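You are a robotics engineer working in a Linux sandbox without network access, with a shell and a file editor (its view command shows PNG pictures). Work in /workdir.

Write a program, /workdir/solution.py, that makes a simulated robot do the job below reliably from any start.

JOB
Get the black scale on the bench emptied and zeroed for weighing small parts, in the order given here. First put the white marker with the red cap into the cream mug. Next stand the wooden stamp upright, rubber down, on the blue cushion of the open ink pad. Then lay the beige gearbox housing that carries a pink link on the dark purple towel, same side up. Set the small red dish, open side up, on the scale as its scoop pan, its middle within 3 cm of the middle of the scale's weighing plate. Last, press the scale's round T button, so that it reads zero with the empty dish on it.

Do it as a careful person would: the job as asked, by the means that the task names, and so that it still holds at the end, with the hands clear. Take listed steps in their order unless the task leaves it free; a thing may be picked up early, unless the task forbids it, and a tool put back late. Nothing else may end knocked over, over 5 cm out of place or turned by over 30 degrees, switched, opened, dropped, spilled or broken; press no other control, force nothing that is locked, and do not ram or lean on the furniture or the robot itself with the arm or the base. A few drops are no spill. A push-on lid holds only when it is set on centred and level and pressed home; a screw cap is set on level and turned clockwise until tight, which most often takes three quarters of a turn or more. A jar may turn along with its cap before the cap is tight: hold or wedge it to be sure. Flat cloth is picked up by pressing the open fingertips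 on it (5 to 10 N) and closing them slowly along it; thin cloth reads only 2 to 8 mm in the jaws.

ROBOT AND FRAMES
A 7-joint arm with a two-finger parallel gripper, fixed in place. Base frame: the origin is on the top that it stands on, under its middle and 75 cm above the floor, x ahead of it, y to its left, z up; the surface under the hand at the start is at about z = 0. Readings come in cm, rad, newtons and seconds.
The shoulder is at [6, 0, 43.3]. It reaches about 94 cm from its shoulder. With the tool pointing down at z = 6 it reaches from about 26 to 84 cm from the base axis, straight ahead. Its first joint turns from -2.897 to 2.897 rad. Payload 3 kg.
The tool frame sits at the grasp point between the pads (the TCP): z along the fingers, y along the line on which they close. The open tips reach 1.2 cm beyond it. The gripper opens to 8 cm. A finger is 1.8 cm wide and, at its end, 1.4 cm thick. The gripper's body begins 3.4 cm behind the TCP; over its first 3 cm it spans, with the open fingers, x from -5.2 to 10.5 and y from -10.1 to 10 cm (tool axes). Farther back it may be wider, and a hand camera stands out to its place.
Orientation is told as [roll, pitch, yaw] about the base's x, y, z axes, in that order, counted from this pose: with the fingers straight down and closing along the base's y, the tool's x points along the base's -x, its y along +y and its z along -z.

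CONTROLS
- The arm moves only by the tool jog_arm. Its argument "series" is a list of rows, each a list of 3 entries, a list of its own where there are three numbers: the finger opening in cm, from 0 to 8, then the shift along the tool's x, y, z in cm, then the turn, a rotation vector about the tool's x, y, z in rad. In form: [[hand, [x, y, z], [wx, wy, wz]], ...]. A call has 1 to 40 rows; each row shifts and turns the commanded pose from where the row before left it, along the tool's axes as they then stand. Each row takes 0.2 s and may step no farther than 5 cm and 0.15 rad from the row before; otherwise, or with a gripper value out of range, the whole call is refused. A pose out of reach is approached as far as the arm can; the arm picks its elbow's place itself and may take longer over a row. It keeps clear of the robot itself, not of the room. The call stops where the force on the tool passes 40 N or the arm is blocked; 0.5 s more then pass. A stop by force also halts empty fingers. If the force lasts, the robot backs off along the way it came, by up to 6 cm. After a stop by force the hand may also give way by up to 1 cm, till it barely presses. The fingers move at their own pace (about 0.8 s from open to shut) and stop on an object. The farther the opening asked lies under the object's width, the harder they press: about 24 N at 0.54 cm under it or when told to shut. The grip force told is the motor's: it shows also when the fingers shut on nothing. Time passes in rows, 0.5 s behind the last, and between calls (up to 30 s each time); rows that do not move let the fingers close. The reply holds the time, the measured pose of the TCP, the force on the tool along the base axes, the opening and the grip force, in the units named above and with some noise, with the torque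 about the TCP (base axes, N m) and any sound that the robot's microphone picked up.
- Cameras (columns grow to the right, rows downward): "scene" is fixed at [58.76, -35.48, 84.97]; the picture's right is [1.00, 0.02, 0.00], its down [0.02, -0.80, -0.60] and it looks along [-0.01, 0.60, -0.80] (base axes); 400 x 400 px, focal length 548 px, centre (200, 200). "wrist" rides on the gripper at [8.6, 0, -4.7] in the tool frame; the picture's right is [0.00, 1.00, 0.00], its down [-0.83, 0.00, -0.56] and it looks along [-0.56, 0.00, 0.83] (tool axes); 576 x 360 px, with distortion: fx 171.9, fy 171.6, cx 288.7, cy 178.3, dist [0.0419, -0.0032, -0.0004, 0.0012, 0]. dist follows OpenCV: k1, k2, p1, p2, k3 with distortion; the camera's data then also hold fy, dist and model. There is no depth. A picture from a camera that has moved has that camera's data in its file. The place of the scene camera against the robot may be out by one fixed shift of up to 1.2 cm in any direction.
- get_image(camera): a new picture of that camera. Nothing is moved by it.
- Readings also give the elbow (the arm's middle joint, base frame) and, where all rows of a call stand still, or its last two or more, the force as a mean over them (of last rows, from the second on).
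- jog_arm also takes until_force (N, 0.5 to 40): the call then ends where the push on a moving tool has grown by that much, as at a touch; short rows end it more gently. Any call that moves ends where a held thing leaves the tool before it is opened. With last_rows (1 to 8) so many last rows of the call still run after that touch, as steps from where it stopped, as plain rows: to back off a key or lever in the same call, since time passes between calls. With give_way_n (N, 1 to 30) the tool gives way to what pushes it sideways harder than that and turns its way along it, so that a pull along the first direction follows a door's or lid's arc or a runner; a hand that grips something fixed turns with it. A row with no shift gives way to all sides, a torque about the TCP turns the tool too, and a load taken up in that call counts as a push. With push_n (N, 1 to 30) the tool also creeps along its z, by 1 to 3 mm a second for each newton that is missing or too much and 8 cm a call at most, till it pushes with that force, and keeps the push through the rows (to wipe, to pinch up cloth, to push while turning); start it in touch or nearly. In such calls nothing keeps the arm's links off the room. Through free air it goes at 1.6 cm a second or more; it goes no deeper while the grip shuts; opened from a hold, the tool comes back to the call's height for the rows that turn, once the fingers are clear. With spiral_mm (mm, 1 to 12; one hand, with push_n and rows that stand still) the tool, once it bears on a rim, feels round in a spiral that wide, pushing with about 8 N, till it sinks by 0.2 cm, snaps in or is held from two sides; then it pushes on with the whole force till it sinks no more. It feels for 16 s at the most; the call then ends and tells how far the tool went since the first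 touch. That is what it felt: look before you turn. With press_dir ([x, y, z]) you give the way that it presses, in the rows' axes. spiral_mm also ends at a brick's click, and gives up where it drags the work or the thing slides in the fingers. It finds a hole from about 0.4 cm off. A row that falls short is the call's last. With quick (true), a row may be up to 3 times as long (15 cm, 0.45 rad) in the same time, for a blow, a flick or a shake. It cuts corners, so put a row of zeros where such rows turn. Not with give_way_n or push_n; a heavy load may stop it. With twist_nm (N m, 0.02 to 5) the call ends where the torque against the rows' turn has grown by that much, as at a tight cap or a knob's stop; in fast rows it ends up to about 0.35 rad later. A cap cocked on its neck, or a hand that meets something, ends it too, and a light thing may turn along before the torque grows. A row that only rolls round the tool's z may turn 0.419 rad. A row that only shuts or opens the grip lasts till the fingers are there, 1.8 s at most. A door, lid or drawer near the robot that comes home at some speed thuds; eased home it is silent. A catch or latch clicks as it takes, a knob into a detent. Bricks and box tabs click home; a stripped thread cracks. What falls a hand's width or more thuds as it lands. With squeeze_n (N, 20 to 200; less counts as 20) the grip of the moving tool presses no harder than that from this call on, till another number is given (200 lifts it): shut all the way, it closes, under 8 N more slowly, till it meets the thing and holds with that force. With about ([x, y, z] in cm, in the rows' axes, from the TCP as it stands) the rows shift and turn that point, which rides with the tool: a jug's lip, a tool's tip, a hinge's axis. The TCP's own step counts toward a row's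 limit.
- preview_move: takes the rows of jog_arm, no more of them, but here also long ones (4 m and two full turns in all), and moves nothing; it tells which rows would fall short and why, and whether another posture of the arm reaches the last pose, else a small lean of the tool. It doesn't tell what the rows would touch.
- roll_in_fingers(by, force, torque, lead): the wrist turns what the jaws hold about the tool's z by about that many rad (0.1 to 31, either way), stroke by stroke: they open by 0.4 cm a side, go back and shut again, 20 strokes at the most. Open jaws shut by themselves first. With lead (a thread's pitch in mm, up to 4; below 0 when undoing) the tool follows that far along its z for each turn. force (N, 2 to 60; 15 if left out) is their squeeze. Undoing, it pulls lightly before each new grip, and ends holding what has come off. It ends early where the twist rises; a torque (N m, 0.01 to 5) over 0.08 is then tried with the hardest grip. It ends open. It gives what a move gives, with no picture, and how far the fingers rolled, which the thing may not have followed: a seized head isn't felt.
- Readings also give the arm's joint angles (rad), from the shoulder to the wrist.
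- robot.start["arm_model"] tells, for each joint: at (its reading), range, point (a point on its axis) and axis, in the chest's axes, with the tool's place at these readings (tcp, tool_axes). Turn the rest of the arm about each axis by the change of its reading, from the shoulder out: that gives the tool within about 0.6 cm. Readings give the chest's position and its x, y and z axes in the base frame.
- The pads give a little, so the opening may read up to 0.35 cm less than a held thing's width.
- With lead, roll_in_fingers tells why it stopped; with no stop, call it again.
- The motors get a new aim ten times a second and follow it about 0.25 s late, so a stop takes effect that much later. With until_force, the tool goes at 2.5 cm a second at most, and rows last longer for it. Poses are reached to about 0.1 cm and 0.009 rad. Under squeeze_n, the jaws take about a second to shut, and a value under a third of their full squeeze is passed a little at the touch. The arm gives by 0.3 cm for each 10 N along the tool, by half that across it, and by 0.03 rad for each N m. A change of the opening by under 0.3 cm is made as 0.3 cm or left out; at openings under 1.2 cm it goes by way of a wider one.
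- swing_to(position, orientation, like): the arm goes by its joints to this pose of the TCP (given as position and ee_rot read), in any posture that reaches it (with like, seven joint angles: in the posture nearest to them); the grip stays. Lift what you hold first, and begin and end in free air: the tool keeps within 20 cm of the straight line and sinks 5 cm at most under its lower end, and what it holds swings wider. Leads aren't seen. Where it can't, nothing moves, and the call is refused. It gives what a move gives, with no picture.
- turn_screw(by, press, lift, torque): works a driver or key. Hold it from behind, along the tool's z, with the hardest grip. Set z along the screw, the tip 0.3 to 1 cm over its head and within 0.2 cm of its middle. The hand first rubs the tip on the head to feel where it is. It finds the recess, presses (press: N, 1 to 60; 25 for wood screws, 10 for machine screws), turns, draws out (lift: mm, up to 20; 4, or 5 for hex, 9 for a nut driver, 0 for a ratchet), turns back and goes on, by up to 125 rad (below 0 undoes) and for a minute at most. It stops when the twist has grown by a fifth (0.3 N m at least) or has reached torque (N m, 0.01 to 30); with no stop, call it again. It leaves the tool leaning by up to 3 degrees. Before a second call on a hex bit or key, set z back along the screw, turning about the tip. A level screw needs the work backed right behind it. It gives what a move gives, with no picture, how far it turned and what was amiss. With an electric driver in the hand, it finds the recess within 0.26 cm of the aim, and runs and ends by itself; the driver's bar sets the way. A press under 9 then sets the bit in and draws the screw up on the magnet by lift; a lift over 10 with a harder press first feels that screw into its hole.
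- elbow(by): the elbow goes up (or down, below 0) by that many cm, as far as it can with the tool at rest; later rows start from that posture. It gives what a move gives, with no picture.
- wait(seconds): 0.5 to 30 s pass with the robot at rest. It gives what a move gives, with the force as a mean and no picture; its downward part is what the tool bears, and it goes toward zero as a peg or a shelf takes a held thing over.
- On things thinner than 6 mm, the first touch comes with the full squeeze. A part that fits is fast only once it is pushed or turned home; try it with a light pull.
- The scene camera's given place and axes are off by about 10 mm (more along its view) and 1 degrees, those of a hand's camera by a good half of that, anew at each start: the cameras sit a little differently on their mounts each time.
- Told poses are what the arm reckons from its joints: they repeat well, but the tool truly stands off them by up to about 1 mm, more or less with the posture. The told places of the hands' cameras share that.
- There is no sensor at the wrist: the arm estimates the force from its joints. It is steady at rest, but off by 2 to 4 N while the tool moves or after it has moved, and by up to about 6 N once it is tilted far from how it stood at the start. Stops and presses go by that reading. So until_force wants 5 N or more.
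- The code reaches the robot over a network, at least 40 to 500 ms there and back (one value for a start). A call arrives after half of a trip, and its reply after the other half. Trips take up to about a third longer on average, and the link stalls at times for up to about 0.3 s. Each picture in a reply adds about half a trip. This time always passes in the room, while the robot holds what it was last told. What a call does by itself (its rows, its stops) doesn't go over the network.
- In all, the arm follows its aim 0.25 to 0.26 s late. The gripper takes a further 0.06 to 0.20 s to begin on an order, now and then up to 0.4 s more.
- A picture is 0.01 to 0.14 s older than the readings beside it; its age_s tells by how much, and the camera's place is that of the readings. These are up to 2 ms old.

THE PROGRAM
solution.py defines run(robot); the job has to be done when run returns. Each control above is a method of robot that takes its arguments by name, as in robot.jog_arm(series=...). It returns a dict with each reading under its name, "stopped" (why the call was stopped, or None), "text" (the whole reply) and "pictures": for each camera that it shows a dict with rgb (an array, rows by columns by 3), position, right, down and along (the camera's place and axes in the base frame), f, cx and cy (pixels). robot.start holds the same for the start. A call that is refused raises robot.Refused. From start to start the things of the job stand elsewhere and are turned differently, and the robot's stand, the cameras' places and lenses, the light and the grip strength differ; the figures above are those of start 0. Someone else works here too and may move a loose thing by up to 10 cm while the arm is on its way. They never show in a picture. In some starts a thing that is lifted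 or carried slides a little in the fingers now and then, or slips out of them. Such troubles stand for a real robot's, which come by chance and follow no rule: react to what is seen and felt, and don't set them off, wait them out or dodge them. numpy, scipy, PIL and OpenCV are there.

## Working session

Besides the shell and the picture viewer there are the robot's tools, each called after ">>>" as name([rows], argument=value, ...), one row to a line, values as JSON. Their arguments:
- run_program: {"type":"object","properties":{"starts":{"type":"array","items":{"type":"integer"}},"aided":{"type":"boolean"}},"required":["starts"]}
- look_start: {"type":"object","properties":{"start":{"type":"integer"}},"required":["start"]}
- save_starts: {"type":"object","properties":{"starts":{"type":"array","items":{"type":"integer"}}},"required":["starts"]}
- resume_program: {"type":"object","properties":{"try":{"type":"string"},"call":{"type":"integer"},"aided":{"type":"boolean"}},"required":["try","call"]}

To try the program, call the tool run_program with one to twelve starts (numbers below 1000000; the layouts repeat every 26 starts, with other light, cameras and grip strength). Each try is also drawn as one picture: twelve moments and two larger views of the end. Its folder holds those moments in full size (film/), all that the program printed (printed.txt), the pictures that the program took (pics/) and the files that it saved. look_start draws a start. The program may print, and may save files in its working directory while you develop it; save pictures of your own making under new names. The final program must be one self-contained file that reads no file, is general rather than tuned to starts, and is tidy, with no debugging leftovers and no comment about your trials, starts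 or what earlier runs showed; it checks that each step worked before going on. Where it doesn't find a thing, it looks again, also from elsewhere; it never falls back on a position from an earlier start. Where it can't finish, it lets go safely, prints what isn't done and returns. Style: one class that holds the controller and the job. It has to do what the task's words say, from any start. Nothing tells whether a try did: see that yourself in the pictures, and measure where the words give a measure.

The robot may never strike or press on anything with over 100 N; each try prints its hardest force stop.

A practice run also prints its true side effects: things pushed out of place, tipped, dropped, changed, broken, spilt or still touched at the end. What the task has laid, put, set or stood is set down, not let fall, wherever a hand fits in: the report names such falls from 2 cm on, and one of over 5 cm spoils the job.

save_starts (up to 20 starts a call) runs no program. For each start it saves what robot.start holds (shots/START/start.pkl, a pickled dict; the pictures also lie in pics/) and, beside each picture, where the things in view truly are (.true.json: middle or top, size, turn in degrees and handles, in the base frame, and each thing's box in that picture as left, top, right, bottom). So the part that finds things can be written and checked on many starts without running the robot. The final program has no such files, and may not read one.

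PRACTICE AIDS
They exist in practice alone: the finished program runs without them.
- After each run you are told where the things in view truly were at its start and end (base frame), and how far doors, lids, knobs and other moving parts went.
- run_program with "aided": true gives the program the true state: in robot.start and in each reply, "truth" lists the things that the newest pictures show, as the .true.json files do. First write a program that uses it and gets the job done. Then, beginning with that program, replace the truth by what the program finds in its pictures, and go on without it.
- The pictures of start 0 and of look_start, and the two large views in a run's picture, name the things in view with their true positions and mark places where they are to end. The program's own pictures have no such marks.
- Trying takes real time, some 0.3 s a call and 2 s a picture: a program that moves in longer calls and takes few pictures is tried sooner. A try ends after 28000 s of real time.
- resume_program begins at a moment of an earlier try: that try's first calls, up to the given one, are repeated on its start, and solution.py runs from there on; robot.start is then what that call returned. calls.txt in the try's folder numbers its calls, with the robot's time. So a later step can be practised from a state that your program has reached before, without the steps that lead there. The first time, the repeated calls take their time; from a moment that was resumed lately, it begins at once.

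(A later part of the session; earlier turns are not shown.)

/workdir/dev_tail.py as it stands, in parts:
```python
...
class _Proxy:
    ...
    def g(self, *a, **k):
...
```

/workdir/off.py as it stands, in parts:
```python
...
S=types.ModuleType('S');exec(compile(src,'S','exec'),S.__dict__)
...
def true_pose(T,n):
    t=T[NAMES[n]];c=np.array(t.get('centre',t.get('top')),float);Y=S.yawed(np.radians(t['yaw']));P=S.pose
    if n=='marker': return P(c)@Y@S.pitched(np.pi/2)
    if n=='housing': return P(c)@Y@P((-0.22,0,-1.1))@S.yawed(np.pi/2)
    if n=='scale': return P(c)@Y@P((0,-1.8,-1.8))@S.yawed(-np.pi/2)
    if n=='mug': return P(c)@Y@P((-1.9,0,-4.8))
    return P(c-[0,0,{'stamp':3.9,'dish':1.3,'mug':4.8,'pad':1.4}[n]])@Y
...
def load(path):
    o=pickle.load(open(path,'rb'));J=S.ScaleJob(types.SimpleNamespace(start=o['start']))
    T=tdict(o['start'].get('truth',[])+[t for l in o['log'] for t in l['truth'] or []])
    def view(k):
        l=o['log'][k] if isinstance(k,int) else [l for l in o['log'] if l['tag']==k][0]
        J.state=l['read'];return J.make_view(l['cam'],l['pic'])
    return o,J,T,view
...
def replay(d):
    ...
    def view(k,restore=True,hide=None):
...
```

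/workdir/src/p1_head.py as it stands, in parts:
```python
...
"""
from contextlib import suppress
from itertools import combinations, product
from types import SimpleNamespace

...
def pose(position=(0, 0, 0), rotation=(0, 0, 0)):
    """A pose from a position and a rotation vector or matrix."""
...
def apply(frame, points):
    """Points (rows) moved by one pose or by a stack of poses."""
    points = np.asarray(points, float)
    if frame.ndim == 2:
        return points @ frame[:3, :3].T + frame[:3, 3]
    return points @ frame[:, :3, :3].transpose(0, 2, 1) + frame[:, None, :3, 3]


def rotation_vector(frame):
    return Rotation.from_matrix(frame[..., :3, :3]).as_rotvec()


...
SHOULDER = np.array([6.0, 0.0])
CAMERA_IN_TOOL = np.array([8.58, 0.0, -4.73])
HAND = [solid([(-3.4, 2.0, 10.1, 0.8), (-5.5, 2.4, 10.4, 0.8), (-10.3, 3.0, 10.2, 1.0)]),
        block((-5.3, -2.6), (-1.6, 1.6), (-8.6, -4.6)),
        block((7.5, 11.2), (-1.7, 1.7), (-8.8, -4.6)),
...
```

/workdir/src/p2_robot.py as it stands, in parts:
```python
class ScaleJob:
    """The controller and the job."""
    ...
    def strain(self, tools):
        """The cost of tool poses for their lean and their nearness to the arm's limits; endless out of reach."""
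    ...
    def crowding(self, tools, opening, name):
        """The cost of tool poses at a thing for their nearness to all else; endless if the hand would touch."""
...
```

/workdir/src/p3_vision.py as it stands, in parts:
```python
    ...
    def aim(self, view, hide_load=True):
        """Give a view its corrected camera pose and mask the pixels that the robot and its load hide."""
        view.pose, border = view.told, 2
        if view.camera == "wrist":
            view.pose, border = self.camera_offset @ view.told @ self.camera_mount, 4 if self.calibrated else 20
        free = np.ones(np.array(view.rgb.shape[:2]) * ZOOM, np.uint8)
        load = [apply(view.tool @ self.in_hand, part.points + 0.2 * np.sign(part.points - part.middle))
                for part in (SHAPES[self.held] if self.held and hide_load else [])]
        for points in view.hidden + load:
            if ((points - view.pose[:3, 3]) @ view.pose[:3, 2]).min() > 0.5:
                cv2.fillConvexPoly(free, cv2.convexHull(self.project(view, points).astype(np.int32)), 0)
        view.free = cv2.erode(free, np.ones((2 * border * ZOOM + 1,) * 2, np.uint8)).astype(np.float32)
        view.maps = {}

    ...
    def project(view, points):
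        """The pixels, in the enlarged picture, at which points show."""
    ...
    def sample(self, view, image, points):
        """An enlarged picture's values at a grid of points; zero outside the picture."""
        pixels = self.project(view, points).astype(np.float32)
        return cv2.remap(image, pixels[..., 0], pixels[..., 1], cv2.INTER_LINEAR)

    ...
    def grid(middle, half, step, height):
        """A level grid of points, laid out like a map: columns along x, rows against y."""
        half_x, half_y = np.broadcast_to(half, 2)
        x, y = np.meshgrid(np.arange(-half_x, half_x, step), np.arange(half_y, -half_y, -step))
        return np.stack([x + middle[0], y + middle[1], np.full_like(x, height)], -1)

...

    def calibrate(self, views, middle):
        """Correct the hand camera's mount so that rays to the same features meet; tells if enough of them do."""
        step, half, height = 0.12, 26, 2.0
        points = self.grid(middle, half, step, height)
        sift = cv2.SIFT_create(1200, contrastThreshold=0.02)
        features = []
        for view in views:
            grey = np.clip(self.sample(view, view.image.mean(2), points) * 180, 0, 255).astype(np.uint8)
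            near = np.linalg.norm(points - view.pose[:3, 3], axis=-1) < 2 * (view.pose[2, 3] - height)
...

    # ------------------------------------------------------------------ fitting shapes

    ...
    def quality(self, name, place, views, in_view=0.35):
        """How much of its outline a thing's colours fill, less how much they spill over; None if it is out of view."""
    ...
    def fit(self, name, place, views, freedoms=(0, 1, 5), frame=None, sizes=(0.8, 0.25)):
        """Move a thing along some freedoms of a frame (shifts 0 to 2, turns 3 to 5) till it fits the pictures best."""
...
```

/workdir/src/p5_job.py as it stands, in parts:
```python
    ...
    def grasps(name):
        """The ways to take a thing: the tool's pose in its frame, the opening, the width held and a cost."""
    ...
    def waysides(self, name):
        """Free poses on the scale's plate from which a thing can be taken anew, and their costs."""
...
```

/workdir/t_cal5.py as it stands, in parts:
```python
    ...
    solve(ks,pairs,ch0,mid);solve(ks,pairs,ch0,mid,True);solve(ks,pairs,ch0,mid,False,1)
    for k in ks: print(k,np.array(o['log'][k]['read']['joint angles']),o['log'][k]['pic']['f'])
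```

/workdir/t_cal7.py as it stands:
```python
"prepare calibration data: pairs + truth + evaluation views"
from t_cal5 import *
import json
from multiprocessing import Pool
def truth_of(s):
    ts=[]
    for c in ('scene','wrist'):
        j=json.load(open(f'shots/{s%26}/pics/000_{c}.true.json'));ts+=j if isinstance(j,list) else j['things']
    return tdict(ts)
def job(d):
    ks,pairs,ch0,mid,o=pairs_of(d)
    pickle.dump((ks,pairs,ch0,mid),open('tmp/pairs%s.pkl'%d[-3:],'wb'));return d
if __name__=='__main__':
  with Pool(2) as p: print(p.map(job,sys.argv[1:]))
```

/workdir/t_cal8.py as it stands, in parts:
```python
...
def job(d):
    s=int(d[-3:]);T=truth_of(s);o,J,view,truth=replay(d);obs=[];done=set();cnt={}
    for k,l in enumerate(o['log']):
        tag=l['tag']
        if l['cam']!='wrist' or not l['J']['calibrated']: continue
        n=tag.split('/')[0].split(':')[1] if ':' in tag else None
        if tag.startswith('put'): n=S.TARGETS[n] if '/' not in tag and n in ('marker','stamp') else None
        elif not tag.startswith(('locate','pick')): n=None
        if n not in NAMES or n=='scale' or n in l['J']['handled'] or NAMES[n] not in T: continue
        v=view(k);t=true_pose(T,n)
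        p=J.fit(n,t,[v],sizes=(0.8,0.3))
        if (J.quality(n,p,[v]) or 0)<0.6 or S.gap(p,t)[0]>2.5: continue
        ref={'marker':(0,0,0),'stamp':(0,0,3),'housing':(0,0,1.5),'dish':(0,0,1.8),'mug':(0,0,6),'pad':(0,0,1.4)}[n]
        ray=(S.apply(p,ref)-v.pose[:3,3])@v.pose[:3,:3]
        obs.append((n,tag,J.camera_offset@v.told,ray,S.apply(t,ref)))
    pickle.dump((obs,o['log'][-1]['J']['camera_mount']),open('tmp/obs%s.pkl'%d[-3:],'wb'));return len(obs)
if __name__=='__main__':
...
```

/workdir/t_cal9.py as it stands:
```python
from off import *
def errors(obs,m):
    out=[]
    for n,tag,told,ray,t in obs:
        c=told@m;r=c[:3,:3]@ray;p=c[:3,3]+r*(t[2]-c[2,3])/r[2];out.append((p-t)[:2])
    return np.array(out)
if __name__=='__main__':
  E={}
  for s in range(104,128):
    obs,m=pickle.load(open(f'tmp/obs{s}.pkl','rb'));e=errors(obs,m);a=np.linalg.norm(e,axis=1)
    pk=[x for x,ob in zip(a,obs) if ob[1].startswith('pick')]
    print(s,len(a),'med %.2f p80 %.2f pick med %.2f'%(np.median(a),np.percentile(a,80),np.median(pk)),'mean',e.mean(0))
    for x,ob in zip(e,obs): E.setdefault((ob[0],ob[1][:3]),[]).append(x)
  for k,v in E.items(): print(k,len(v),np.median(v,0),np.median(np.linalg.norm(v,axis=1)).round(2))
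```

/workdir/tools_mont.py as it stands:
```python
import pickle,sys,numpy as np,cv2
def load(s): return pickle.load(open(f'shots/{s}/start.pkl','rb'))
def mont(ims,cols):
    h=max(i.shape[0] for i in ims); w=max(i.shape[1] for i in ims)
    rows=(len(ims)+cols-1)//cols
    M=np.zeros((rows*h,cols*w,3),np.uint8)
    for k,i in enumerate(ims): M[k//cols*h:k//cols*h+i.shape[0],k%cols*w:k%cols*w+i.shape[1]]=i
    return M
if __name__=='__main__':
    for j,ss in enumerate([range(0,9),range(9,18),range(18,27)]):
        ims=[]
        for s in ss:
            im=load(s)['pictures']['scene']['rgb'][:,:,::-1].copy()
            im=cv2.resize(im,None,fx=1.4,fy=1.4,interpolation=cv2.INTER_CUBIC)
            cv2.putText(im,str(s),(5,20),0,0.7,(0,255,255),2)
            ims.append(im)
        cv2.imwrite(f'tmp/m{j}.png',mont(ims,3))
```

View /workdir/tmp/a.png

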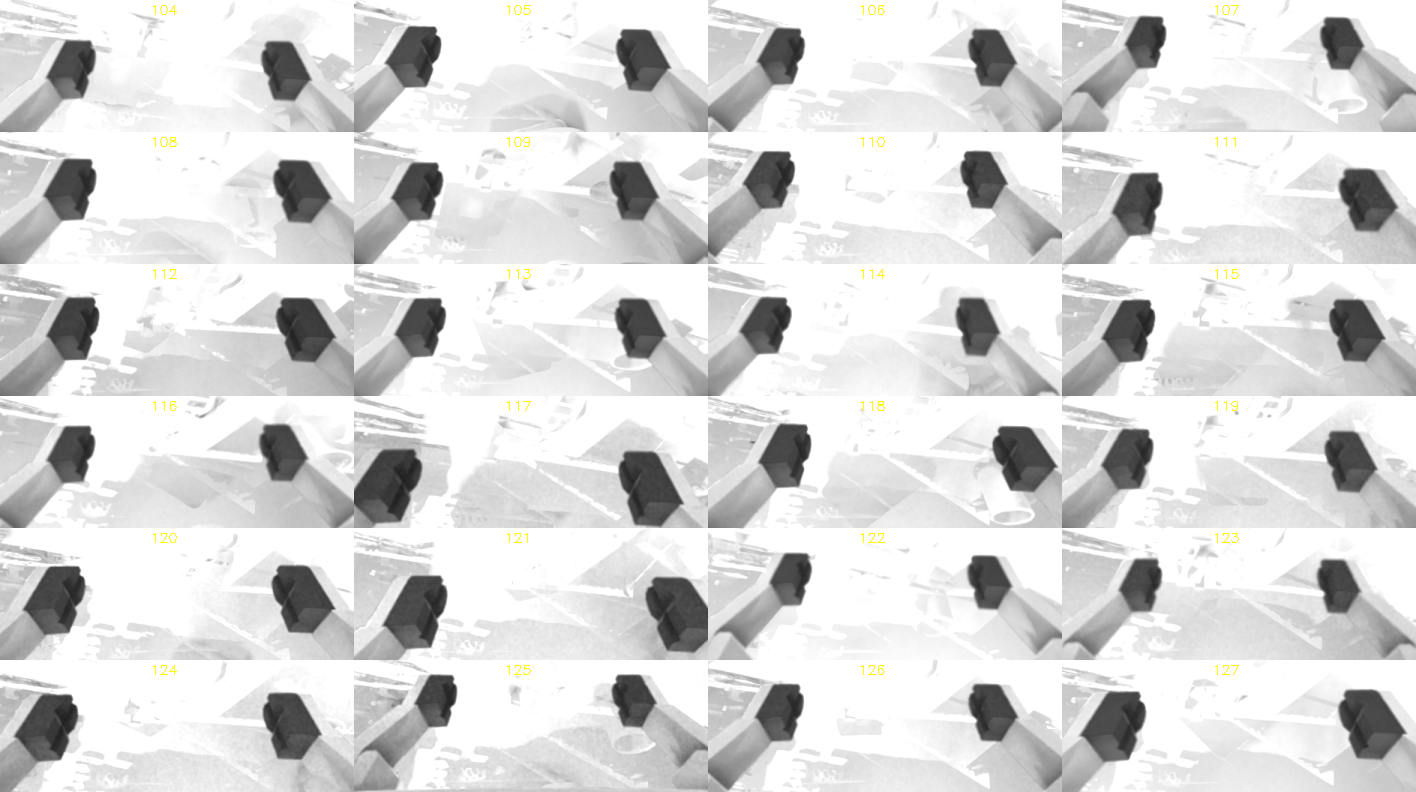

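```bash
cd /workdir && cat > t_pad2.py <<'E'
from t_cal9 import *
import scipy.optimize as so
D=pickle.load(open('tmp/padval.pkl','rb'))
p=pickle.load(open('shots/0/start.pkl','rb'))['pictures']['wrist']
tool=S.pose(pickle.load(open('shots/0/start.pkl','rb'))['position'])@S.DOWN
ax=np.array([p['right'],p['down'],p['along']]).T
CAM=S.pose(S.CAMERA_IN_TOOL,S.Rotation.from_matrix(tool[:3,:3].T@ax).as_matrix())
def blobs(s,th=0.4,k=-2):
    m=np.sort(D[s].astype(np.float32),0)[k]
    mask=cv2.morphologyEx((m<th).astype(np.uint8),cv2.MORPH_OPEN,np.ones((15,15),np.uint8))
    n,lab,st,c=cv2.connectedComponentsWithStats(mask)
    i=1+np.argsort(-st[1:,4])[:2];i=i[np.argsort(c[i,0])]
    return c[i]+(200,420),st[i,4],n-1
def proj(m,pts):
    v=types.SimpleNamespace(pose=CAM@m,dist=p['dist'],focal=np.array([p['f'],p['fy']]),centre=np.array([p['cx'],p['cy']]));return S.ScaleJob.project(v,pts)
if __name__=='__main__':
  print(CAM)
  M={s:pickle.load(open(f'tmp/obs{s}.pkl','rb'))[1] for s in D}
  for th,k in ((0.35,-2),(0.45,-2),(0.4,-1),(0.4,-3),(0.4,-2)):
    B={s:blobs(s,th,k) for s in D}
    def res(x): return np.array([(proj(M[s],np.array([[x[0],-x[1],x[2]],[x[0],x[1],x[2]]]))-B[s][0]).ravel() for s in D])
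    r=so.least_squares(lambda x:res(x).ravel(),[0,4.4,0.2],loss='soft_l1');print(th,k,r.x,np.median(abs(res(r.x)),0),max(b[2] for b in B.values()))
  for s,e in zip(D,res(r.x)): print(s,e,B[s][1],B[s][2])
E
python3 t_pad2.py
```

```text
[[ 0.   -0.83 -0.56  8.58]
 [ 1.    0.    0.    0.  ]
 [ 0.   -0.56  0.83 -4.73]
 [ 0.    0.    0.    1.  ]]
0.35 -2 [-0.68  4.93  0.57] [2.9  4.94 2.15 5.53] 3
0.45 -2 [-0.69  4.92  0.54] [2.48 4.92 2.15 5.05] 6
0.4 -1 [-0.31  4.74  0.44] [2.57 4.67 2.18 5.31] 3
0.4 -3 [-0.72  4.93  0.55] [2.41 5.16 2.12 5.02] 6
0.4 -2 [-0.71  4.93  0.56] [2.58 4.44 2.1  5.11] 5
104 [-3.14  1.14 -1.28 -3.53] [4695 5441] 2
105 [ 0.15 -3.25 -5.19 -1.45] [6304 6229] 2
106 [-2.06 -0.47 -0.23 -0.1 ] [4997 5146] 2
107 [-6.65  7.74  5.47  7.54] [4083 4310] 2
108 [-4.19  7.02  2.31  7.59] [6094 6692] 2
109 [ 0.3  -5.63 -0.24 -5.85] [5589 5339] 2
110 [-2.03  1.94  2.18  3.33] [5573 5032] 2
111 [ 0.76 -8.45 -9.73 -7.46] [5953 6651] 2
112 [ 0.5  -4.41 -1.97 -5.49] [6275 7123] 5
113 [ 1.25 -3.45  0.25 -3.94] [5569 5642] 2
114 [-6.13  9.99  9.07 10.36] [5337 4742] 2
115 [ 2.39 -9.6  -1.84 -8.45] [6256 6412] 3
116 [-3.06  1.64  2.02  1.56] [5079 5114] 2
117 [3.56 3.36 3.3  2.3 ] [9915 8907] 2
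118 [-7.14  7.15 -0.14  6.84] [6301 7681] 2
119 [-2.76 -2.18 -0.51 -0.2 ] [5807 5885] 2
120 [ 0.49 -6.33 -8.24 -4.79] [7827 7859] 2
121 [ 23.49 -54.34 -38.84 -51.51] [ 8635 10273] 2
122 [-6.    3.35  0.65  4.72] [4090 4403] 2
123 [-8.4   4.28  2.79  6.13] [4261 4295] 2
124 [1.72 0.82 0.02 1.95] [7875 7173] 3
125 [-0.13 -5.96 -4.06 -5.44] [4238 4407] 2
126 [  5.7  -12.91  -3.49 -12.25] [5239 5257] 2
127 [-0.28  4.46 -1.38  3.96] [8319 8468] 2
```

```bash
cd /workdir && cat > t_cal12.py <<'E'
from t_pad2 import *
from multiprocessing import Pool
B={s:blobs(s) for s in D}
def solve(s,pad=(-0.71,4.93,0.56),sig=1.0,first=False,usual=(0.6,0.6,0.6,0.012,0.012,0.012),tols=(0.01,0.003,0.001),weight=0):
    ks,pairs,ch0,mid=pickle.load(open(f'tmp/pairs{s}.pkl','rb'));obs,m0=pickle.load(open(f'tmp/obs{s}.pkl','rb'))
    idx=list(S.combinations(range(len(ks)),2))
    keep=[p for ij,p in zip(idx,pairs) if first or ij[0]>0]
    pts=np.array([[pad[0],-pad[1],pad[2]],pad])
    w=np.concatenate([np.full(len(p[1]),1/np.sqrt(1+len(p[1])/weight) if weight else 1) for p in keep])
    def misses(m):
        out=[]
        for ta,ra,tb,rb in keep:
            a,b=ta@m,tb@m
            n=np.cross(ra@a[:3,:3].T,rb@b[:3,:3].T)
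            span=np.linalg.norm(a[:3,3]-mid)+np.linalg.norm(b[:3,3]-mid)
            out.append(n@(b-a)[:3,3]/np.linalg.norm(n,axis=1)/span)
        return np.concatenate(out)
    us=np.array(usual);x=np.zeros(6)
    for tol in tols:
        def res(x):
            m=S.pose(x[:3],x[3:]);e=misses(m)/tol;return np.r_[w*np.sign(e)*np.sqrt(np.log1p(e**2)),x/us,(proj(m,pts)-B[s][0]).ravel()/sig]
        x=so.least_squares(res,x,x_scale=us,max_nfev=30).x
    m=S.pose(x[:3],x[3:6]);a=np.linalg.norm(errors(obs,m),axis=1);e=abs(misses(m))
    return np.r_[np.median(a),np.percentile(a,80),x[:3],np.degrees(x[3:]),(proj(m,pts)-B[s][0]).ravel(),(e<.002).sum(),np.median(e)*1000]
def f(a): return solve(a[0],**a[1])
if __name__=='__main__':
  with Pool(2) as P:
    for cfg in eval(sys.argv[1]):
        r=np.array(P.map(f,[(s,cfg) for s in range(104,128)]))
        print(cfg,'mean med %.3f p80 %.3f | worst %.2f %.2f | 121:'%(*r.mean(0)[:2],*r.max(0)[:2]),r[17,:8],'mean mount',r[:,2:8].mean(0))
    if len(sys.argv)>2: print(r)
E
python3 t_cal12.py "[dict(sig=1e3),dict(sig=2),dict(sig=1),dict(sig=.5),dict(sig=.5,first=True),dict(sig=.25,first=True),dict(sig=1,first=True,weight=10),dict(sig=.5,first=True,tols=(.01,.003,.002))]" v
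```

```text
{'sig': 1000.0} mean med 0.152 p80 0.247 | worst 0.30 0.78 | 121: [ 0.3   0.78 -0.76  0.5   0.59  0.18  0.33 -0.34] mean mount [-0.05  0.08  0.16  0.    0.23 -0.22]
{'sig': 2} mean med 0.148 p80 0.234 | worst 0.24 0.55 | 121: [ 0.24  0.55 -0.7  -0.09  1.63 -0.12  0.25 -0.75] mean mount [-0.06  0.06  0.19 -0.01  0.23 -0.2 ]
{'sig': 1} mean med 0.148 p80 0.232 | worst 0.25 0.54 | 121: [ 0.25  0.54 -0.7  -0.13  1.64 -0.17  0.24 -0.68] mean mount [-0.06  0.05  0.19 -0.03  0.24 -0.17]
{'sig': 0.5} mean med 0.146 p80 0.233 | worst 0.25 0.54 | 121: [ 0.25  0.54 -0.68 -0.15  1.64 -0.21  0.2  -0.55] mean mount [-0.07  0.03  0.18 -0.07  0.25 -0.15]
{'sig': 0.5, 'first': True} mean med 0.147 p80 0.233 | worst 0.28 0.55 | 121: [ 0.28  0.55 -0.66 -0.14  1.63 -0.14  0.14 -0.41] mean mount [-0.06  0.03  0.18 -0.07  0.21 -0.14]
{'sig': 0.25, 'first': True} mean med 0.146 p80 0.235 | worst 0.29 0.55 | 121: [ 0.29  0.55 -0.65 -0.14  1.63 -0.14  0.13 -0.38] mean mount [-0.07  0.02  0.17 -0.09  0.23 -0.14]
{'sig': 1, 'first': True, 'weight': 10} mean med 0.148 p80 0.234 | worst 0.31 0.58 | 121: [ 0.31  0.58 -0.63 -0.15  1.64 -0.2   0.1  -0.27] mean mount [-0.05  0.03  0.18 -0.07  0.2  -0.12]
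{'sig': 0.5, 'first': True, 'tols': (0.01, 0.003, 0.002)} mean med 0.147 p80 0.234 | worst 0.28 0.55 | 121: [ 0.28  0.55 -0.65 -0.14  1.63 -0.14  0.13 -0.37] mean mount [-0.06  0.03  0.18 -0.08  0.22 -0.14]
[[  0.17   0.2   -0.09  -0.59  -0.16  -0.56   0.26  -0.64  -1.13   1.66  -0.41  -1.95 325.     1.07]
 [  0.19   0.22   0.08   0.18   0.44  -0.56   0.21  -0.82  -0.06   0.13  -0.14  -0.15 166.     1.29]
 [  0.17   0.24  -0.02   0.    -0.35   0.12   0.    -0.33  -0.42  -0.26   0.11   0.03 257.     0.9 ]
 [  0.21   0.31  -0.26   0.33  -1.03  -0.12   0.45  -0.2   -0.33   0.55  -0.08  -0.43 207.     0.84]
 [  0.12   0.25  -0.38   0.28   0.52  -0.28   0.27  -0.3   -0.27   0.37  -0.54  -0.02 247.     1.01]
 [  0.17   0.24   0.33  -0.12  -0.03  -0.75   0.05   0.21  -0.67  -0.31   0.4   -0.49 407.     0.9 ]
 [  0.14   0.23   0.45   0.51  -0.19   0.13   0.04  -0.02  -0.    -0.4    0.48   0.42 255.     1.15]
 [  0.11   0.14  -0.6   -0.17   0.42   0.3    0.87   0.93  -0.3    0.33  -0.42  -0.29 156.     1.67]
 [  0.15   0.19  -0.4    0.1    0.48   0.4   -0.09   0.15  -0.33   0.38  -0.29  -0.38 226.     0.99]
 [  0.1    0.19   0.09  -0.25   0.07  -0.59   0.07  -0.11  -0.51  -0.09  -0.    -0.18 286.     1.  ]
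 [  0.21   0.3    0.74  -0.18  -0.33   0.35  -0.4   -0.28   0.08  -0.74   0.73   0.64 232.     0.81]
 [  0.19   0.24  -0.2   -0.13   0.38  -0.2    0.56  -0.09  -0.48  -0.7    0.32   0.1  294.     1.17]
 [  0.15   0.2   -0.09  -0.13  -0.25  -0.62   0.8    0.09  -0.44  -0.08   0.05  -0.15 244.     0.84]
 [  0.12   0.17   0.62  -0.35   1.51   0.42  -0.54  -0.32   0.45  -0.15  -0.01   0.47 248.     0.79]
 [  0.09   0.22  -0.67   0.33   0.74  -0.01  -0.29  -0.14  -0.77   0.87  -0.81  -0.58 328.     0.84]
 [  0.13   0.19  -0.05  -0.13   0.17  -0.14   0.35  -0.74  -0.36  -0.47  -0.07   0.35 283.     0.77]
 [  0.09   0.17  -0.17   0.09   1.03   0.17   0.86  -0.09  -0.23   0.09  -0.79   0.2  397.     1.02]
 [  0.28   0.55  -0.65  -0.14   1.63  -0.14   0.13  -0.37  -0.06  -0.18  -0.12  -0.08 280.     1.73]
 [  0.11   0.27  -0.12   0.    -0.96   0.39  -0.35  -0.56  -0.69   0.05  -0.02  -0.32 191.     1.06]
 [  0.11   0.31   0.06  -0.44  -0.93  -0.44  -0.    -0.09  -0.47  -0.17   0.14  -0.08 169.     1.03]
 [  0.12   0.15   0.3    0.23   0.93   0.17   0.46   0.14   0.29  -0.28  -0.14   0.44 292.     0.8 ]
 [  0.15   0.29  -0.22   0.5   -0.96  -0.01   0.54   0.02  -0.55  -0.27  -0.34   0.05 325.     1.32]
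 [  0.13   0.2   -0.16   0.24  -0.23  -0.04   0.74  -0.24  -0.33  -0.45   0.2   -0.05 227.     1.4 ]
 [  0.11   0.15  -0.08   0.51   1.35   0.2    0.24   0.52   0.25   0.58  -0.42   0.05 286.     0.95]]
```

```bash
cd /workdir && cat > t_cal13.py <<'E'
from t_cal7 import *
d='runs/014_start121';T=truth_of(121);o,J,view,truth=replay(d)
for k in [1,2,3,4,5,6,8,9,11,12,17,18,19,20,21,22,23,24,25,26,30,31,33,34,35,36,37]:
    view(max(k,8));J.camera_mount=S.pose((-0.68,-0.15,1.64),np.radians([-0.2,0.2,-0.55]));v=view(k,restore=False);out=[]
    for n in ('marker','stamp','housing','mug','pad','dish'):
        t=true_pose(T,n)
        if n==J.held or J.quality(n,t,[v],0.7) is None or np.linalg.norm(t[:3,3]-v.pose[:3,3])>38: continue
        p=J.fit(n,t,[v]);out.append('%s %s q%.2f'%(n[:4],err(n,p,t)[:2],J.quality(n,p,[v]) or 0))
    print(k,'j',np.array(o['log'][k]['read']['joint angles']).round(1),*out)
E
python3 t_cal13.py
```

```text
1 j [ 0.4  0.6 -0.   1.8  0.   0.7  0.6] mark [ 0.21 -0.21] q0.82 stam [ 0.1  -0.18] q0.92 hous [ 0.07 -0.12] q0.87
2 j [ 0.4  0.5  0.1  2.  -0.1  0.6  0.1] mark [ 0.28 -0.1 ] q0.82 stam [ 0.21 -0.06] q0.91 hous [ 0.17 -0.03] q0.86
3 j [ 0.4  0.5 -0.1  2.4 -0.7 -0.1 -0.9] mark [ 0.33 -0.23] q0.82 stam [ 0.15 -0.08] q0.88 hous [ 0.09 -0.11] q0.85
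4 j [-0.1  0.7  0.5  1.5 -0.3  1.1 -1.4] mark [-0.05 -0.05] q0.80 stam [-0.04  0.08] q0.85 hous [-0.11  0.04] q0.87
5 j [ 0.2  0.6  0.1  2.1 -1.5 -0.  -1.7] mark [ 0.06 -0.24] q0.85 stam [ 0.11 -0.08] q0.95 hous [ 0.17 -0.12] q0.91
6 j [-0.1  0.7  0.7  1.7 -0.6  0.9 -2.7] mark [-0.04 -0.23] q0.83 stam [-0.11 -0.18] q0.94 hous [-0.06  0.12] q0.88
8 j [-0.3  0.1  0.4  2.6 -0.   0.5 -2.9] mark [-0.02 -0.11] q0.78 hous [-0.35 -0.02] q0.87 mug [-0.22  0.03] q0.82
9 j [-0.3 -0.   0.3  2.7  0.   0.5 -1.4] mug [0.11 0.15] q0.83 pad [-0.07  0.28] q1.00
11 j [-0.3  0.5  0.2  1.9 -0.1  0.7 -1.4] mug [-0.26  0.07] q0.92 pad [ 0.05 -0.13] q1.00
12 j [-0.1  0.5 -0.1  2.   0.1  0.6 -0. ] mark [-0.05 -0.29] q0.74 pad [-0.03 -0.14] q1.00
17 j [ 1.2  0.  -0.6  2.7 -0.   0.6  0. ] mug [0.28 0.09] q0.92 dish [ 0.15 -0.15] q0.95
18 j [ 1.2  0.  -0.5  2.7  0.   0.6 -1.5] dish [-0.01  0.14] q0.94
19 j [ 0.6  0.6 -0.3  2.3  0.  -0.1 -2.8] mark [-0.01 -0.25] q0.86 stam [ 0.   -0.15] q0.91 hous [ 0.05 -0.27] q0.87 pad [ 0.19 -0.16] q1.00
20 j [ 0.5  0.8 -0.2  2.2  0.  -0.2 -2.7] mark [ 0.11 -0.23] q0.82 stam [ 0.01 -0.61] q0.80 hous [ 0.31 -0.06] q0.82
21 j [ 0.3  0.6 -0.1  1.8  0.1  0.7 -2.9] mark [-0.05 -0.11] q0.81 stam [-0.11 -0.06] q0.89 hous [-0.04 -0.07] q0.88 pad [0.26 0.17] q1.00
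22 j [ 0.6  0.4 -0.4  2.1  0.3  0.7 -1.6] mark [ 0.06 -0.06] q0.83 stam [-0.01 -0.01] q0.88 hous [0.03 0.04] q0.75
23 j [ 0.5  1.1 -0.5  1.1  0.5  1.4 -0. ] mark [ 0.04 -0.17] q0.85 stam [0.04 0.08] q0.93 hous [ 0.11 -0.13] q0.89 pad [0.3  0.55] q0.99
24 j [ 0.5  1.3 -0.5  1.   0.6  1.4 -0. ] mark [ 0.05 -0.2 ] q0.82 stam [-0.03 -0.12] q0.85
25 j [ 0.9  0.7 -0.6  1.9  0.6  0.8 -0.1] mark [ 0.2  -0.23] q0.82 stam [ 0.03 -0.09] q0.90 hous [ 0.05 -0.16] q0.88 pad [0.25 0.26] q0.99
26 j [ 0.7  0.5 -0.4  2.1  0.3  0.7 -1.5] mark [ 0.12 -0.09] q0.81 stam [ 0.03 -0.04] q0.89 hous [0.09 0.04] q0.77
30 j [ 0.3  0.6 -0.1  2.2 -0.2  0.2 -2.7] mark [-0.02 -0.17] q0.84 stam [-0.03 -0.14] q0.91 hous [ 0.02 -0.23] q0.87 pad [0.19 0.06] q1.00
31 j [ 0.3  0.8 -0.1  2.1 -0.2  0.1 -2.7] mark [ 0.01 -0.15] q0.77 hous [ 0.04 -0.01] q0.83
33 j [-0.1  0.6  0.1  1.8  0.1  1.7 -3. ] dish [-0.74  0.83] q0.95
34 j [ 0.1  0.2  0.1  2.6 -0.1  0.4 -2.6] mug [ 0.03 -0.01] q0.85
35 j [ 0.1  0.3  0.1  2.5 -0.1  0.4 -2.6] hous [-0.18 -0.22] q0.88 mug [-0.03 -0.06] q0.89
36 j [ 0.2  0.3 -0.2  2.3  0.1  0.6 -1.4] mug [0.07 0.01] q0.84 pad [ 0.02 -0.03] q1.00
37 j [ 0.2 -0.1 -0.4  2.7 -0.1  0.5 -0. ] mug [ 0.14 -0.09] q0.82
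```

```bash
cd /workdir && python3 - <<'E'
import re
p='src/p3_vision.py';s=open(p).read()
a=s.index('    def calibrate(self, views, middle):');b=s.index('    # ------------------------------------------------------------------ fitting shapes')
new='''    def matches(self, views, middle):
        """For each two views: their told poses, each with its rays to the features that both show near a spot."""
        step, half, height = 0.12, 26, 2.0
        points = self.grid(middle, half, step, height)
        sift = cv2.SIFT_create(1200, contrastThreshold=0.02)
        features = []
        for view in views:
            grey = np.clip(self.sample(view, view.image.mean(2), points) * 180, 0, 255).astype(np.uint8)
            near = np.linalg.norm(points - view.pose[:3, 3], axis=-1) < 2 * (view.pose[2, 3] - height)
            mask = (near & (self.sample(view, view.free, points) > 0.99)).astype(np.uint8)
            keys, marks = sift.detectAndCompute(grey, cv2.erode(mask, np.ones((9, 9), np.uint8)))
            if len(keys) > 10:
                places = points[0, 0] + (np.array([(*key.pt, 0) for key in keys]) - 0.25) * (step, -step, 0)
                rays = (places - view.pose[:3, 3]) @ view.pose[:3, :3]
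                features.append(SimpleNamespace(
                    told=view.told, places=places, rays=rays / np.linalg.norm(rays, axis=1, keepdims=True),
                    marks=marks / np.linalg.norm(marks, axis=1, keepdims=True),
                    angles=np.radians([key.angle for key in keys])))
        pairs = []
        for a, b in combinations(features, 2):
            unlike = np.sqrt(np.maximum(0, 2 - 2 * a.marks @ b.marks.T))
            unlike[np.linalg.norm(a.places[:, None] - b.places, axis=2) > 4.5] = 2
            unlike[np.cos(a.angles[:, None] - b.angles) < 0.9] = 2
            best, ranked = unlike.argmin(1), np.sort(unlike, 1)
            sure = (ranked[:, 0] < np.minimum(0.5, 0.75 * ranked[:, 1])) & (unlike.argmin(0)[best] == range(len(best)))
            pairs.append((a.told, a.rays[sure], b.told, b.rays[best[sure]]))
        return pairs

    def pad_pixels(self, views):
        """Where the middles of the black finger pads show: unlike their background, they stay dark in all views."""
        light = np.sort([view.image.max(2) for view in views], axis=0)[-2]
        dark = cv2.morphologyEx((light < 0.4).astype(np.uint8), cv2.MORPH_OPEN, np.ones((15, 15), np.uint8))
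        sizes, middles = cv2.connectedComponentsWithStats(dark)[2:]
        middles = middles[(sizes[:, cv2.CC_STAT_AREA] > 2500) & (sizes[:, cv2.CC_STAT_AREA] < 20000)]
        return [min(middles, key=lambda middle: np.linalg.norm(middle - pixel), default=pixel)
                for pixel in self.project(views[0], apply(views[0].tool, OPEN_PADS))]

    def calibrate(self, views, middle):
        """Correct the hand camera's mount by its own fingers and by features' rays; tells if enough of these meet."""
        offset = np.mean([view.told[:3, 3] - apply(view.tool, CAMERA_IN_TOOL) for view in views], axis=0)
        self.camera_offset = pose(-offset)
        pads = np.mean([apply(np.linalg.inv(self.camera_offset @ view.told) @ view.tool, OPEN_PADS)
                        for view in views], axis=0)
        pairs, pad_pixels, lens = self.matches(views, middle), self.pad_pixels(views), copy(views[0])

        def misses(mount):
            result = [np.zeros(1)]
            for told_a, rays_a, told_b, rays_b in pairs:
                a, b = told_a @ mount, told_b @ mount
                normal = np.cross(rays_a @ a[:3, :3].T, rays_b @ b[:3, :3].T)
                span = np.linalg.norm(a[:3, 3] - middle) + np.linalg.norm(b[:3, 3] - middle)
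                result.append(normal @ (b - a)[:3, 3] / np.linalg.norm(normal, axis=1) / span)
            return np.concatenate(result)

        def softened(miss):
            return np.sign(miss) * np.sqrt(np.log1p(miss ** 2))

        def residuals(change, tolerance):
            lens.pose = pose(change[:3], change[3:])
            pad_misses = (self.project(lens, pads) - pad_pixels).ravel() / (5000 * tolerance)
            return np.r_[softened(misses(lens.pose) / tolerance), 6 * softened(pad_misses), change / usual]

        change, usual = np.zeros(6), np.array([0.6, 0.6, 0.9, 0.012, 0.012, 0.012])
        for tolerance in (0.01, 0.003, 0.001):
            change = least_squares(residuals, change, x_scale=usual, args=(tolerance,)).x
        self.camera_mount = pose(change[:3], change[3:])
        self.calibrated = (np.abs(misses(self.camera_mount)) < 0.002).sum() >= 50
        for view in views:
            self.aim(view)
        return self.calibrated

'''
open(p,'w').write(s[:a]+new+s[b:])
p='src/p1_head.py';s=open(p).read()
s=s.replace('from contextlib import suppress\n','from contextlib import suppress\nfrom copy import copy\n')
s=s.replace('CAMERA_IN_TOOL = np.array([8.58, 0.0, -4.73])\n','CAMERA_IN_TOOL = np.array([8.58, 0.0, -4.73])\nOPEN_PADS = np.array([[-0.71, -4.93, 0.56], [-0.71, 4.93, 0.56]])\n')
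open(p,'w').write(s)
E
cat > t_cal14.py <<'E'
from t_cal9 import *
from multiprocessing import Pool
def job(d):
  try:
    o,J,view,truth=replay(d)
    ks=[k for k,l in enumerate(o['log']) if l['cam']=='wrist' and not l['J']['calibrated']][-5:]
    vs=[view(k) for k in ks];mid=o['log'][-1]['J']['things']['scale'][:3,3]+[0,0,1.];m0=o['log'][-1]['J']['camera_mount']
    pp=np.array(J.pad_pixels(vs));ok=J.calibrate(vs,mid);m=J.camera_mount
    e=np.mean([J.project(v,S.apply(v.tool,S.OPEN_PADS)) for v in vs],0)-pp
    import os;f='tmp/obs%s.pkl'%d[-3:];a=np.linalg.norm(errors(pickle.load(open(f,'rb'))[0],m),axis=1) if os.path.exists(f) else [0]
    return '%s %s %s %s d %s pad %s med %.2f p80 %.2f'%(d[5:],ok,m[:3,3],np.degrees(S.rotation_vector(m)),(m-m0)[:3,3],e.ravel(),np.median(a),np.percentile(a,80))
  except Exception as x: return '%s %r'%(d,x)
with Pool(2) as p:
    for s in p.map(job,sys.argv[1:]): print(s)
E
ls runs | sed 's/_start.*//' | uniq -c | tr '\n' ' '; python3 t_cal14.py runs/013_start* runs/014_start* runs/010_start* runs/009_start*
```

```text
      1 003       1 004      12 005       1 006       1 007       3 008      10 009       6 010       6 011       6 012      12 013      12 014 013_start104 True [-0.01 -0.54 -0.15] [-0.42  0.09 -0.49] d [-0.04 -0.03  0.  ] pad [-2.1   1.62 -0.23 -3.2 ] med 0.17 p80 0.22
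013_start105 True [0.12 0.12 0.41] [-0.71  0.15 -1.06] d [-0.01 -0.03  0.08] pad [ 0.43  0.   -1.29  0.34] med 0.21 p80 0.23
013_start106 True [-0.01  0.01 -0.34] [ 0.18  0.02 -0.38] d [-0.02 -0.02 -0.01] pad [-0.57 -0.43  0.65 -0.33] med 0.16 p80 0.24
013_start107 True [-0.26  0.36 -1.  ] [-0.08  0.47 -0.31] d [ 0.    0.07 -0.32] pad [-0.76  0.39  0.49 -0.49] med 0.22 p80 0.30
013_start108 True [-0.39  0.25  0.53] [-0.36  0.33 -0.42] d [-0.02  0.1  -0.15] pad [-0.27  0.34 -0.16  0.27] med 0.12 p80 0.25
013_start109 True [ 0.34 -0.08 -0.01] [-0.67  0.07  0.13] d [ 0.03 -0.12  0.09] pad [-0.85 -0.99  1.5  -1.41] med 0.18 p80 0.23
013_start110 True [ 0.42  0.51 -0.19] [ 0.16  0.12 -0.16] d [ 0.    0.03 -0.09] pad [-0.16 -0.36  0.67  0.64] med 0.14 p80 0.22
013_start111 True [-0.57 -0.18  0.42] [0.23 0.84 0.86] d [-0.09 -0.08  0.25] pad [-0.37  0.37 -0.68 -0.58] med 0.10 p80 0.14
013_start112 True [-0.37  0.13  0.48] [ 0.46 -0.13  0.18] d [ 0.02 -0.09  0.07] pad [-0.65  0.44 -0.22 -1.31] med 0.15 p80 0.20
013_start113 True [ 0.1 -0.2  0.1] [-0.5   0.08 -0.14] d [ 0.04 -0.04  0.07] pad [-0.51 -0.29  1.12 -0.55] med 0.12 p80 0.19
013_start114 True [ 0.75 -0.18 -0.33] [ 0.38 -0.38 -0.22] d [ 0.06  0.07 -0.37] pad [ 0.75 -0.14  1.38  0.3 ] med 0.21 p80 0.30
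013_start115 True [-0.23 -0.08  0.4 ] [-0.07  0.63 -0.11] d [ 0.03 -0.17  0.16] pad [-0.72 -1.3   1.52 -0.74] med 0.18 p80 0.24
014_start116 True [-0.06 -0.11 -0.23] [-0.56  0.77  0.05] d [ 0.01 -0.02 -0.09] pad [-0.82  0.01  0.47 -0.39] med 0.15 p80 0.18
014_start117 True [ 0.6 -0.4  1.5] [ 0.31 -0.48 -0.37] d [ 0.08  0.04 -0.02] pad [ 1.46  0.63 -0.24  0.62] med 0.12 p80 0.17
014_start118 True [-0.6   0.32  0.76] [-0.01 -0.41 -0.07] d [-0.05  0.1  -0.14] pad [-1.72  1.49 -0.98 -0.38] med 0.11 p80 0.21
014_start119 True [-0.06 -0.1   0.19] [-0.07  0.42 -0.94] d [-0.01 -0.06 -0.01] pad [-1.12 -0.63  0.02  0.35] med 0.12 p80 0.17
014_start120 True [-0.13  0.1   1.02] [ 0.21  0.85 -0.2 ] d [-0.05 -0.02  0.15] pad [ 0.   -0.06 -1.13 -0.27] med 0.09 p80 0.18
014_start121 True [-0.69 -0.13  1.65] [-0.19  0.23 -0.75] d [-0.12 -0.61  1.28] pad [-0.18 -1.23  0.07  0.3 ] med 0.25 p80 0.53
014_start122 True [-0.09  0.03 -0.93] [ 0.45 -0.36 -0.72] d [-0.02  0.06 -0.15] pad [-1.24 -0.25  0.33 -0.17] med 0.13 p80 0.29
014_start123 True [ 0.05 -0.42 -0.89] [-0.4   0.06 -0.29] d [-0.07 -0.03 -0.26] pad [-1.15 -0.6   0.55  0.2 ] med 0.10 p80 0.31
014_start124 True [0.28 0.19 0.9 ] [0.08 0.52 0.03] d [ 0.04  0.03 -0.01] pad [ 1.17  0.05 -0.31  0.86] med 0.11 p80 0.15
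014_start125 True [-0.14  0.53 -0.96] [0.07 0.4  0.12] d [ 0.01 -0.1   0.15] pad [-0.77 -0.04 -0.24 -0.95] med 0.16 p80 0.28
014_start126 True [-0.16  0.26 -0.22] [-0.    0.77 -0.36] d [ 0.08 -0.25  0.28] pad [-0.21 -1.03  0.56 -0.6 ] med 0.14 p80 0.20
014_start127 True [-0.06  0.47  1.34] [0.14 0.18 0.64] d [ 0.01  0.1  -0.02] pad [ 0.9   1.29 -0.74  0.25] med 0.10 p80 0.14
010_start1 True [0.28 0.34 0.52] [-0.04  0.37 -0.58] d [ 0.01 -0.    0.05] pad [ 0.37  0.18  0.23 -0.18] med 0.00 p80 0.00
010_start11 True [0.35 0.58 0.98] [0.   0.39 0.12] d [ 0.04  0.18 -0.13] pad [ 1.33  0.98 -0.16  0.55] med 0.00 p80 0.00
010_start3 True [ 0.35 -0.15  0.03] [-0.33  0.19  0.14] d [ 0.03  0.07 -0.16] pad [ 0.16 -0.18  0.93  0.79] med 0.00 p80 0.00
010_start5 True [-0.78 -0.26 -0.29] [0.01 0.25 0.43] d [-0.09 -0.02  0.04] pad [-3.24 -0.44 -0.13 -0.37] med 0.00 p80 0.00
010_start8 True [ 0.21 -0.05  0.29] [0.24 0.79 0.06] d [ 0.01  0.06 -0.08] pad [ 0.06 -0.51  0.62  0.25] med 0.00 p80 0.00
010_start9 True [-0.3  -0.85 -0.61] [-0.68  0.03  0.46] d [-0.02  0.06 -0.32] pad [-1.62  0.58  0.1  -0.17] med 0.00 p80 0.00
009_start0 True [-0.6   0.33 -0.17] [0.17 0.04 0.19] d [-0.01  0.02 -0.15] pad [-2.3   0.76 -0.74  0.06] med 0.00 p80 0.00
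runs/009_start1 FileNotFoundError(2, 'No such file or directory')
009_start10 True [-0.4  -0.27 -0.68] [-0.15  0.57  0.44] d [-0.01 -0.03 -0.12] pad [-2.66  0.19  0.13 -0.5 ] med 0.00 p80 0.00
runs/009_start3 FileNotFoundError(2, 'No such file or directory')
009_start4 True [ 0.49  0.26 -0.89] [-0.32  0.21 -0.44] d [ 0.04  0.01 -0.15] pad [-0.57 -0.34  1.42  0.14] med 0.00 p80 0.00
runs/009_start5 FileNotFoundError(2, 'No such file or directory')
009_start6 True [ 0.12  0.14 -1.26] [ 0.3   0.64 -0.21] d [ 0.01  0.12 -0.28] pad [-2.04 -0.6   1.71  0.34] med 0.00 p80 0.00
009_start7 True [ 0.17  0.02 -0.48] [ 0.23  0.25 -0.23] d [-0.02  0.3  -0.61] pad [-0.83 -0.18  1.2   0.27] med 0.00 p80 0.00
runs/009_start8 FileNotFoundError(2, 'No such file or directory')
runs/009_start9 FileNotFoundError(2, 'No such file or directory')
```

```bash
cd /workdir && cat t_fall.py t_plan.py; cat > t_121.py <<'E'
from off import *
o,J,view,truth=replay('runs/014_start121');view(52)
print({n:p[:3,3] for n,p in J.things.items()})
w=J.waysides('marker');print(len(w[0]))
gs=J.grasps('marker');tools=np.array([J.things['marker']@g.tool for g in gs])
st=J.strain(tools);cr=np.array([J.crowding(t[None],g.opening,'marker')[0] for t,g in zip(tools,gs)])
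print([(g.index,round(a+b,1)) for g,a,b in zip(gs,st,cr) if np.isfinite(a+b)])
E
python3 t_121.py
```

```text
from t_plan import *
name=sys.argv[1];rng=np.random.default_rng(int(sys.argv[2]));N=int(sys.argv[3]);tot=ok=0
for it in range(N):
    s=int(rng.integers(26));J,T=world(s)
    for n in ('marker','stamp','housing'):
        if n==name: break
        del J.things[n]
        if n=='marker': J.things['stowed marker']=J.things['mug']
    a=J.things[name][:3,3].copy();b=J.things[S.TARGETS[name]][:3,3]
    pts=np.vstack([S.skin(p,0.8) for p in S.SHAPES[name]])
    for _ in range(200):
        c=a+(b-a)*rng.random()+rng.normal(0,2.5,3);rest=S.RESTS[name][-1 if name!='stamp' else int(sys.argv[4])]
        P=S.yawed(rng.random()*6.283)@rest;P[:2,3]+=(c-S.apply(P,pts.mean(0)))[:2]
        h={J.support(name,q) for q in S.apply(P,pts)}
        if len(h)>1: continue
        P[2,3]+=h.pop()
        if min(S.distance(*o,S.apply(P,pts)+(0,0,.35)).min() for o in J.obstacles(name))>0: break
    else: continue
    J.things[name]=P;line='%2d r%.0f z%.1f:'%(s,np.hypot(*(c[:2]-S.SHOULDER)),P[2,3]);t0=time.time();done=False
    for step in range(4):
        r=J.best_grasp(name,J.goals(name))
        if r: line+=' goal#%d'%r[0].index;done=True;break
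        r=J.best_grasp(name,J.waysides(name))
        if not r:
            line+=' NONE '+' '.join('%s%.1f'%(k[:3],min(S.distance(J.things[k],q,S.apply(J.things[name],pts)).min() for q in S.SHAPES[k])) for k in J.things if k!=name and S.gap(J.things[k],J.things[name])[0]<20)+' w%d'%len(J.waysides(name)[0])+' pickable:%s'%(J.best_grasp(name,(P[None],np.zeros(1))) is not None);break
        line+=' way#%d(w%.0f,%s)'%(r[0].index,r[0].width,'up' if r[1][2,2]>.9 else 'lie');J.things[name]=r[1]
    tot+=1;ok+=done;print(line,'%.0fs'%(time.time()-t0),flush=True)
print(ok,tot)
from off import *
import json
def world(s):
    st=pickle.load(open(f'shots/{s}/start.pkl','rb'));J=S.ScaleJob(types.SimpleNamespace(start=st))
    T=tdict([t for c in('scene','wrist') for t in json.load(open(f'shots/{s}/pics/000_{c}.true.json'))['things']])
    for n in NAMES: J.things[n]=true_pose(T,n)
    J.things['towel']=S.pose((*T['microfibre towel']['centre'][:2],0))
    return J,T
if __name__=='__main__':
  for s in map(int,sys.argv[2:]) if sys.argv[2:] else range(26):
    J,T=world(s);line='%2d'%s
    for n in ('marker','stamp','housing','dish'):
        if n in sys.argv[1]:
            t0=time.time();r=J.best_grasp(n,J.goals(n))
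            if r is None: line+=' | %s NONE'%n
            else:
                g,G=r;a=J.things[n]@g.tool;b=G@g.tool
                pa,pb=J.to_polar(a),J.to_polar(b)
                tips=np.vstack([S.skin(p,0.5) for p in J.fingers(g.opening)])
                def cl(T,P): return min(S.distance(J.things[k],p,S.apply(T,P)).min() for k in J.things if k not in(n,'scale','pad') for p in S.SHAPES[k])
                line+=' | %s #%d o%.1f cl%.1f/%.1f>%.1f r%.0f>%.0f lean%.0f>%.0f sp%.1f>%.1f %.0fs'%(n[:2],g.index,g.opening,cl(a,tips),cl(a,J.hand_points),cl(b,np.vstack([tips,J.hand_points])),pa[1],pb[1],np.degrees(np.hypot(*pa[4:])),np.degrees(np.hypot(*pb[4:])),pa[3],pb[3],time.time()-t0)
        del J.things[n]
        if n=='marker': J.things['stowed marker']=J.things['mug']
        if n=='stamp': J.things['stamp']=S.above(J.things['pad'],1.4)
    print(line,flush=True)
{'scale': array([67.04, 23.71,  0.  ]), 'marker': array([62.01, 12.01,  0.93]), 'stamp': array([70.66, 27.59,  1.8 ]), 'housing': array([63.01, 25.25,  1.8 ]), 'mug': array([49.43,  3.47,  0.  ]), 'pad': array([66.89, -9.77,  0.  ]), 'dish': array([31.98, 19.31,  0.  ])}
2
[]
```

```bash
cd /workdir; (timeout 500 python3 t_fall.py marker 5 40 > tmp/fm.txt &  timeout 500 python3 t_fall.py stamp 6 30 1 > tmp/fs.txt; wait); cat tmp/fm.txt; echo; cat tmp/fs.txt
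```

```text
17 r52 z0.9: goal#78 1s
20 r49 z0.9: goal#27 1s
 4 r48 z0.9: goal#19 2s
20 r49 z0.9: goal#59 1s
24 r55 z0.9: goal#59 1s
10 r46 z0.9: goal#51 1s
 9 r47 z0.9: goal#23 2s
11 r47 z0.9: goal#23 1s
10 r54 z2.7: goal#69 1s
 0 r60 z0.9: goal#39 2s
 2 r57 z0.9: goal#22 1s
13 r56 z0.9: goal#55 2s
 0 r61 z0.9: goal#96 2s
 7 r62 z0.9: goal#39 1s
11 r53 z0.9: goal#55 2s
 5 r38 z0.9: NONE hou9.0 dis6.8 mug0.5 w2 pickable:False 1s
25 r42 z0.9: goal#55 2s
 5 r40 z0.9: goal#106 1s
 8 r60 z0.9: goal#23 1s
24 r63 z0.9: goal#23 3s
 9 r53 z0.9: goal#19 2s
 6 r64 z0.9: goal#23 2s
17 r57 z0.9: goal#55 2s
 1 r56 z0.9: NONE sta9.5 hou8.7 mug1.8 pad6.0 sca2.0 w2 pickable:False 2s
10 r42 z0.9: goal#18 1s
 1 r58 z0.9: NONE sta10.2 hou8.1 mug0.7 pad2.6 sca1.7 w2 pickable:False 2s
21 r31 z0.9: goal#59 1s
 4 r31 z0.9: NONE dis1.1 mug0.4 w2 pickable:False 2s
 5 r38 z0.9: NONE hou11.2 mug0.3 w2 pickable:False 1s
10 r37 z0.9: goal#55 1s
10 r43 z0.9: goal#23 1s
21 r43 z0.9: goal#51 2s
22 r61 z0.9: goal#55 1s
12 r42 z0.9: goal#23 1s
 5 r46 z0.9: NONE sta7.8 hou7.3 mug2.8 sca1.1 w2 pickable:False 1s
11 r54 z0.9: goal#55 2s
23 r51 z0.9: goal#23 2s
 2 r50 z0.9: goal#63 1s
 7 r58 z0.9: goal#23 1s
 0 r55 z0.9: goal#39 1s
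34 40

11 r71 z3.4: way#303(w3,lie) way#301(w3,up) goal#183 5s
13 r77 z1.6: goal#301 0s
25 r68 z3.4: goal#296 0s
25 r67 z3.4: way#384(w6,lie) goal#301 2s
23 r68 z1.6: goal#301 0s
 7 r69 z3.4: way#388(w2,lie) way#299(w3,up) goal#162 5s
 2 r79 z1.6: way#301(w3,up) goal#87 3s
22 r73 z3.4: way#386(w2,lie) way#302(w3,lie) way#302(w3,lie) way#302(w3,lie) 5s
22 r78 z1.6: way#384(w6,lie) way#302(w3,lie) way#302(w3,lie) way#302(w3,lie) 4s
18 r73 z1.6: way#303(w3,lie) goal#301 1s
11 r83 z1.6: NONE pad7.7 sca1.4 w90 pickable:False 1s
22 r77 z1.6: way#384(w6,lie) way#302(w3,lie) way#302(w3,lie) way#302(w3,lie) 4s
11 r83 z1.6: way#300(w3,lie) way#301(w3,up) goal#183 5s
 8 r67 z3.4: way#386(w2,lie) goal#301 1s
21 r75 z1.6: way#384(w6,lie) goal#301 1s
18 r71 z3.4: goal#301 1s
22 r82 z1.6: way#400(w2,lie) way#302(w3,lie) way#302(w3,lie) way#302(w3,lie) 4s
17 r63 z1.6: way#303(w3,lie) goal#301 3s
 9 r72 z1.6: way#384(w6,lie) goal#301 2s
 2 r80 z1.6: goal#296 0s
18 r71 z3.4: way#302(w3,lie) goal#301 2s
 7 r79 z1.6: way#390(w6,lie) way#299(w3,up) goal#162 5s
25 r68 z3.4: way#384(w6,lie) goal#301 2s
 7 r79 z1.6: way#303(w3,lie) way#299(w3,up) goal#162 5s
 3 r81 z1.6: goal#296 0s
17 r69 z3.4: goal#301 1s
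19 r61 z3.4: goal#301 1s
25 r66 z3.4: way#384(w6,lie) goal#301 1s
17 r71 z3.4: way#384(w6,lie) goal#301 2s
 0 r75 z3.4: way#389(w2,lie) way#399(w6,lie) goal#301 2s
25 30
```

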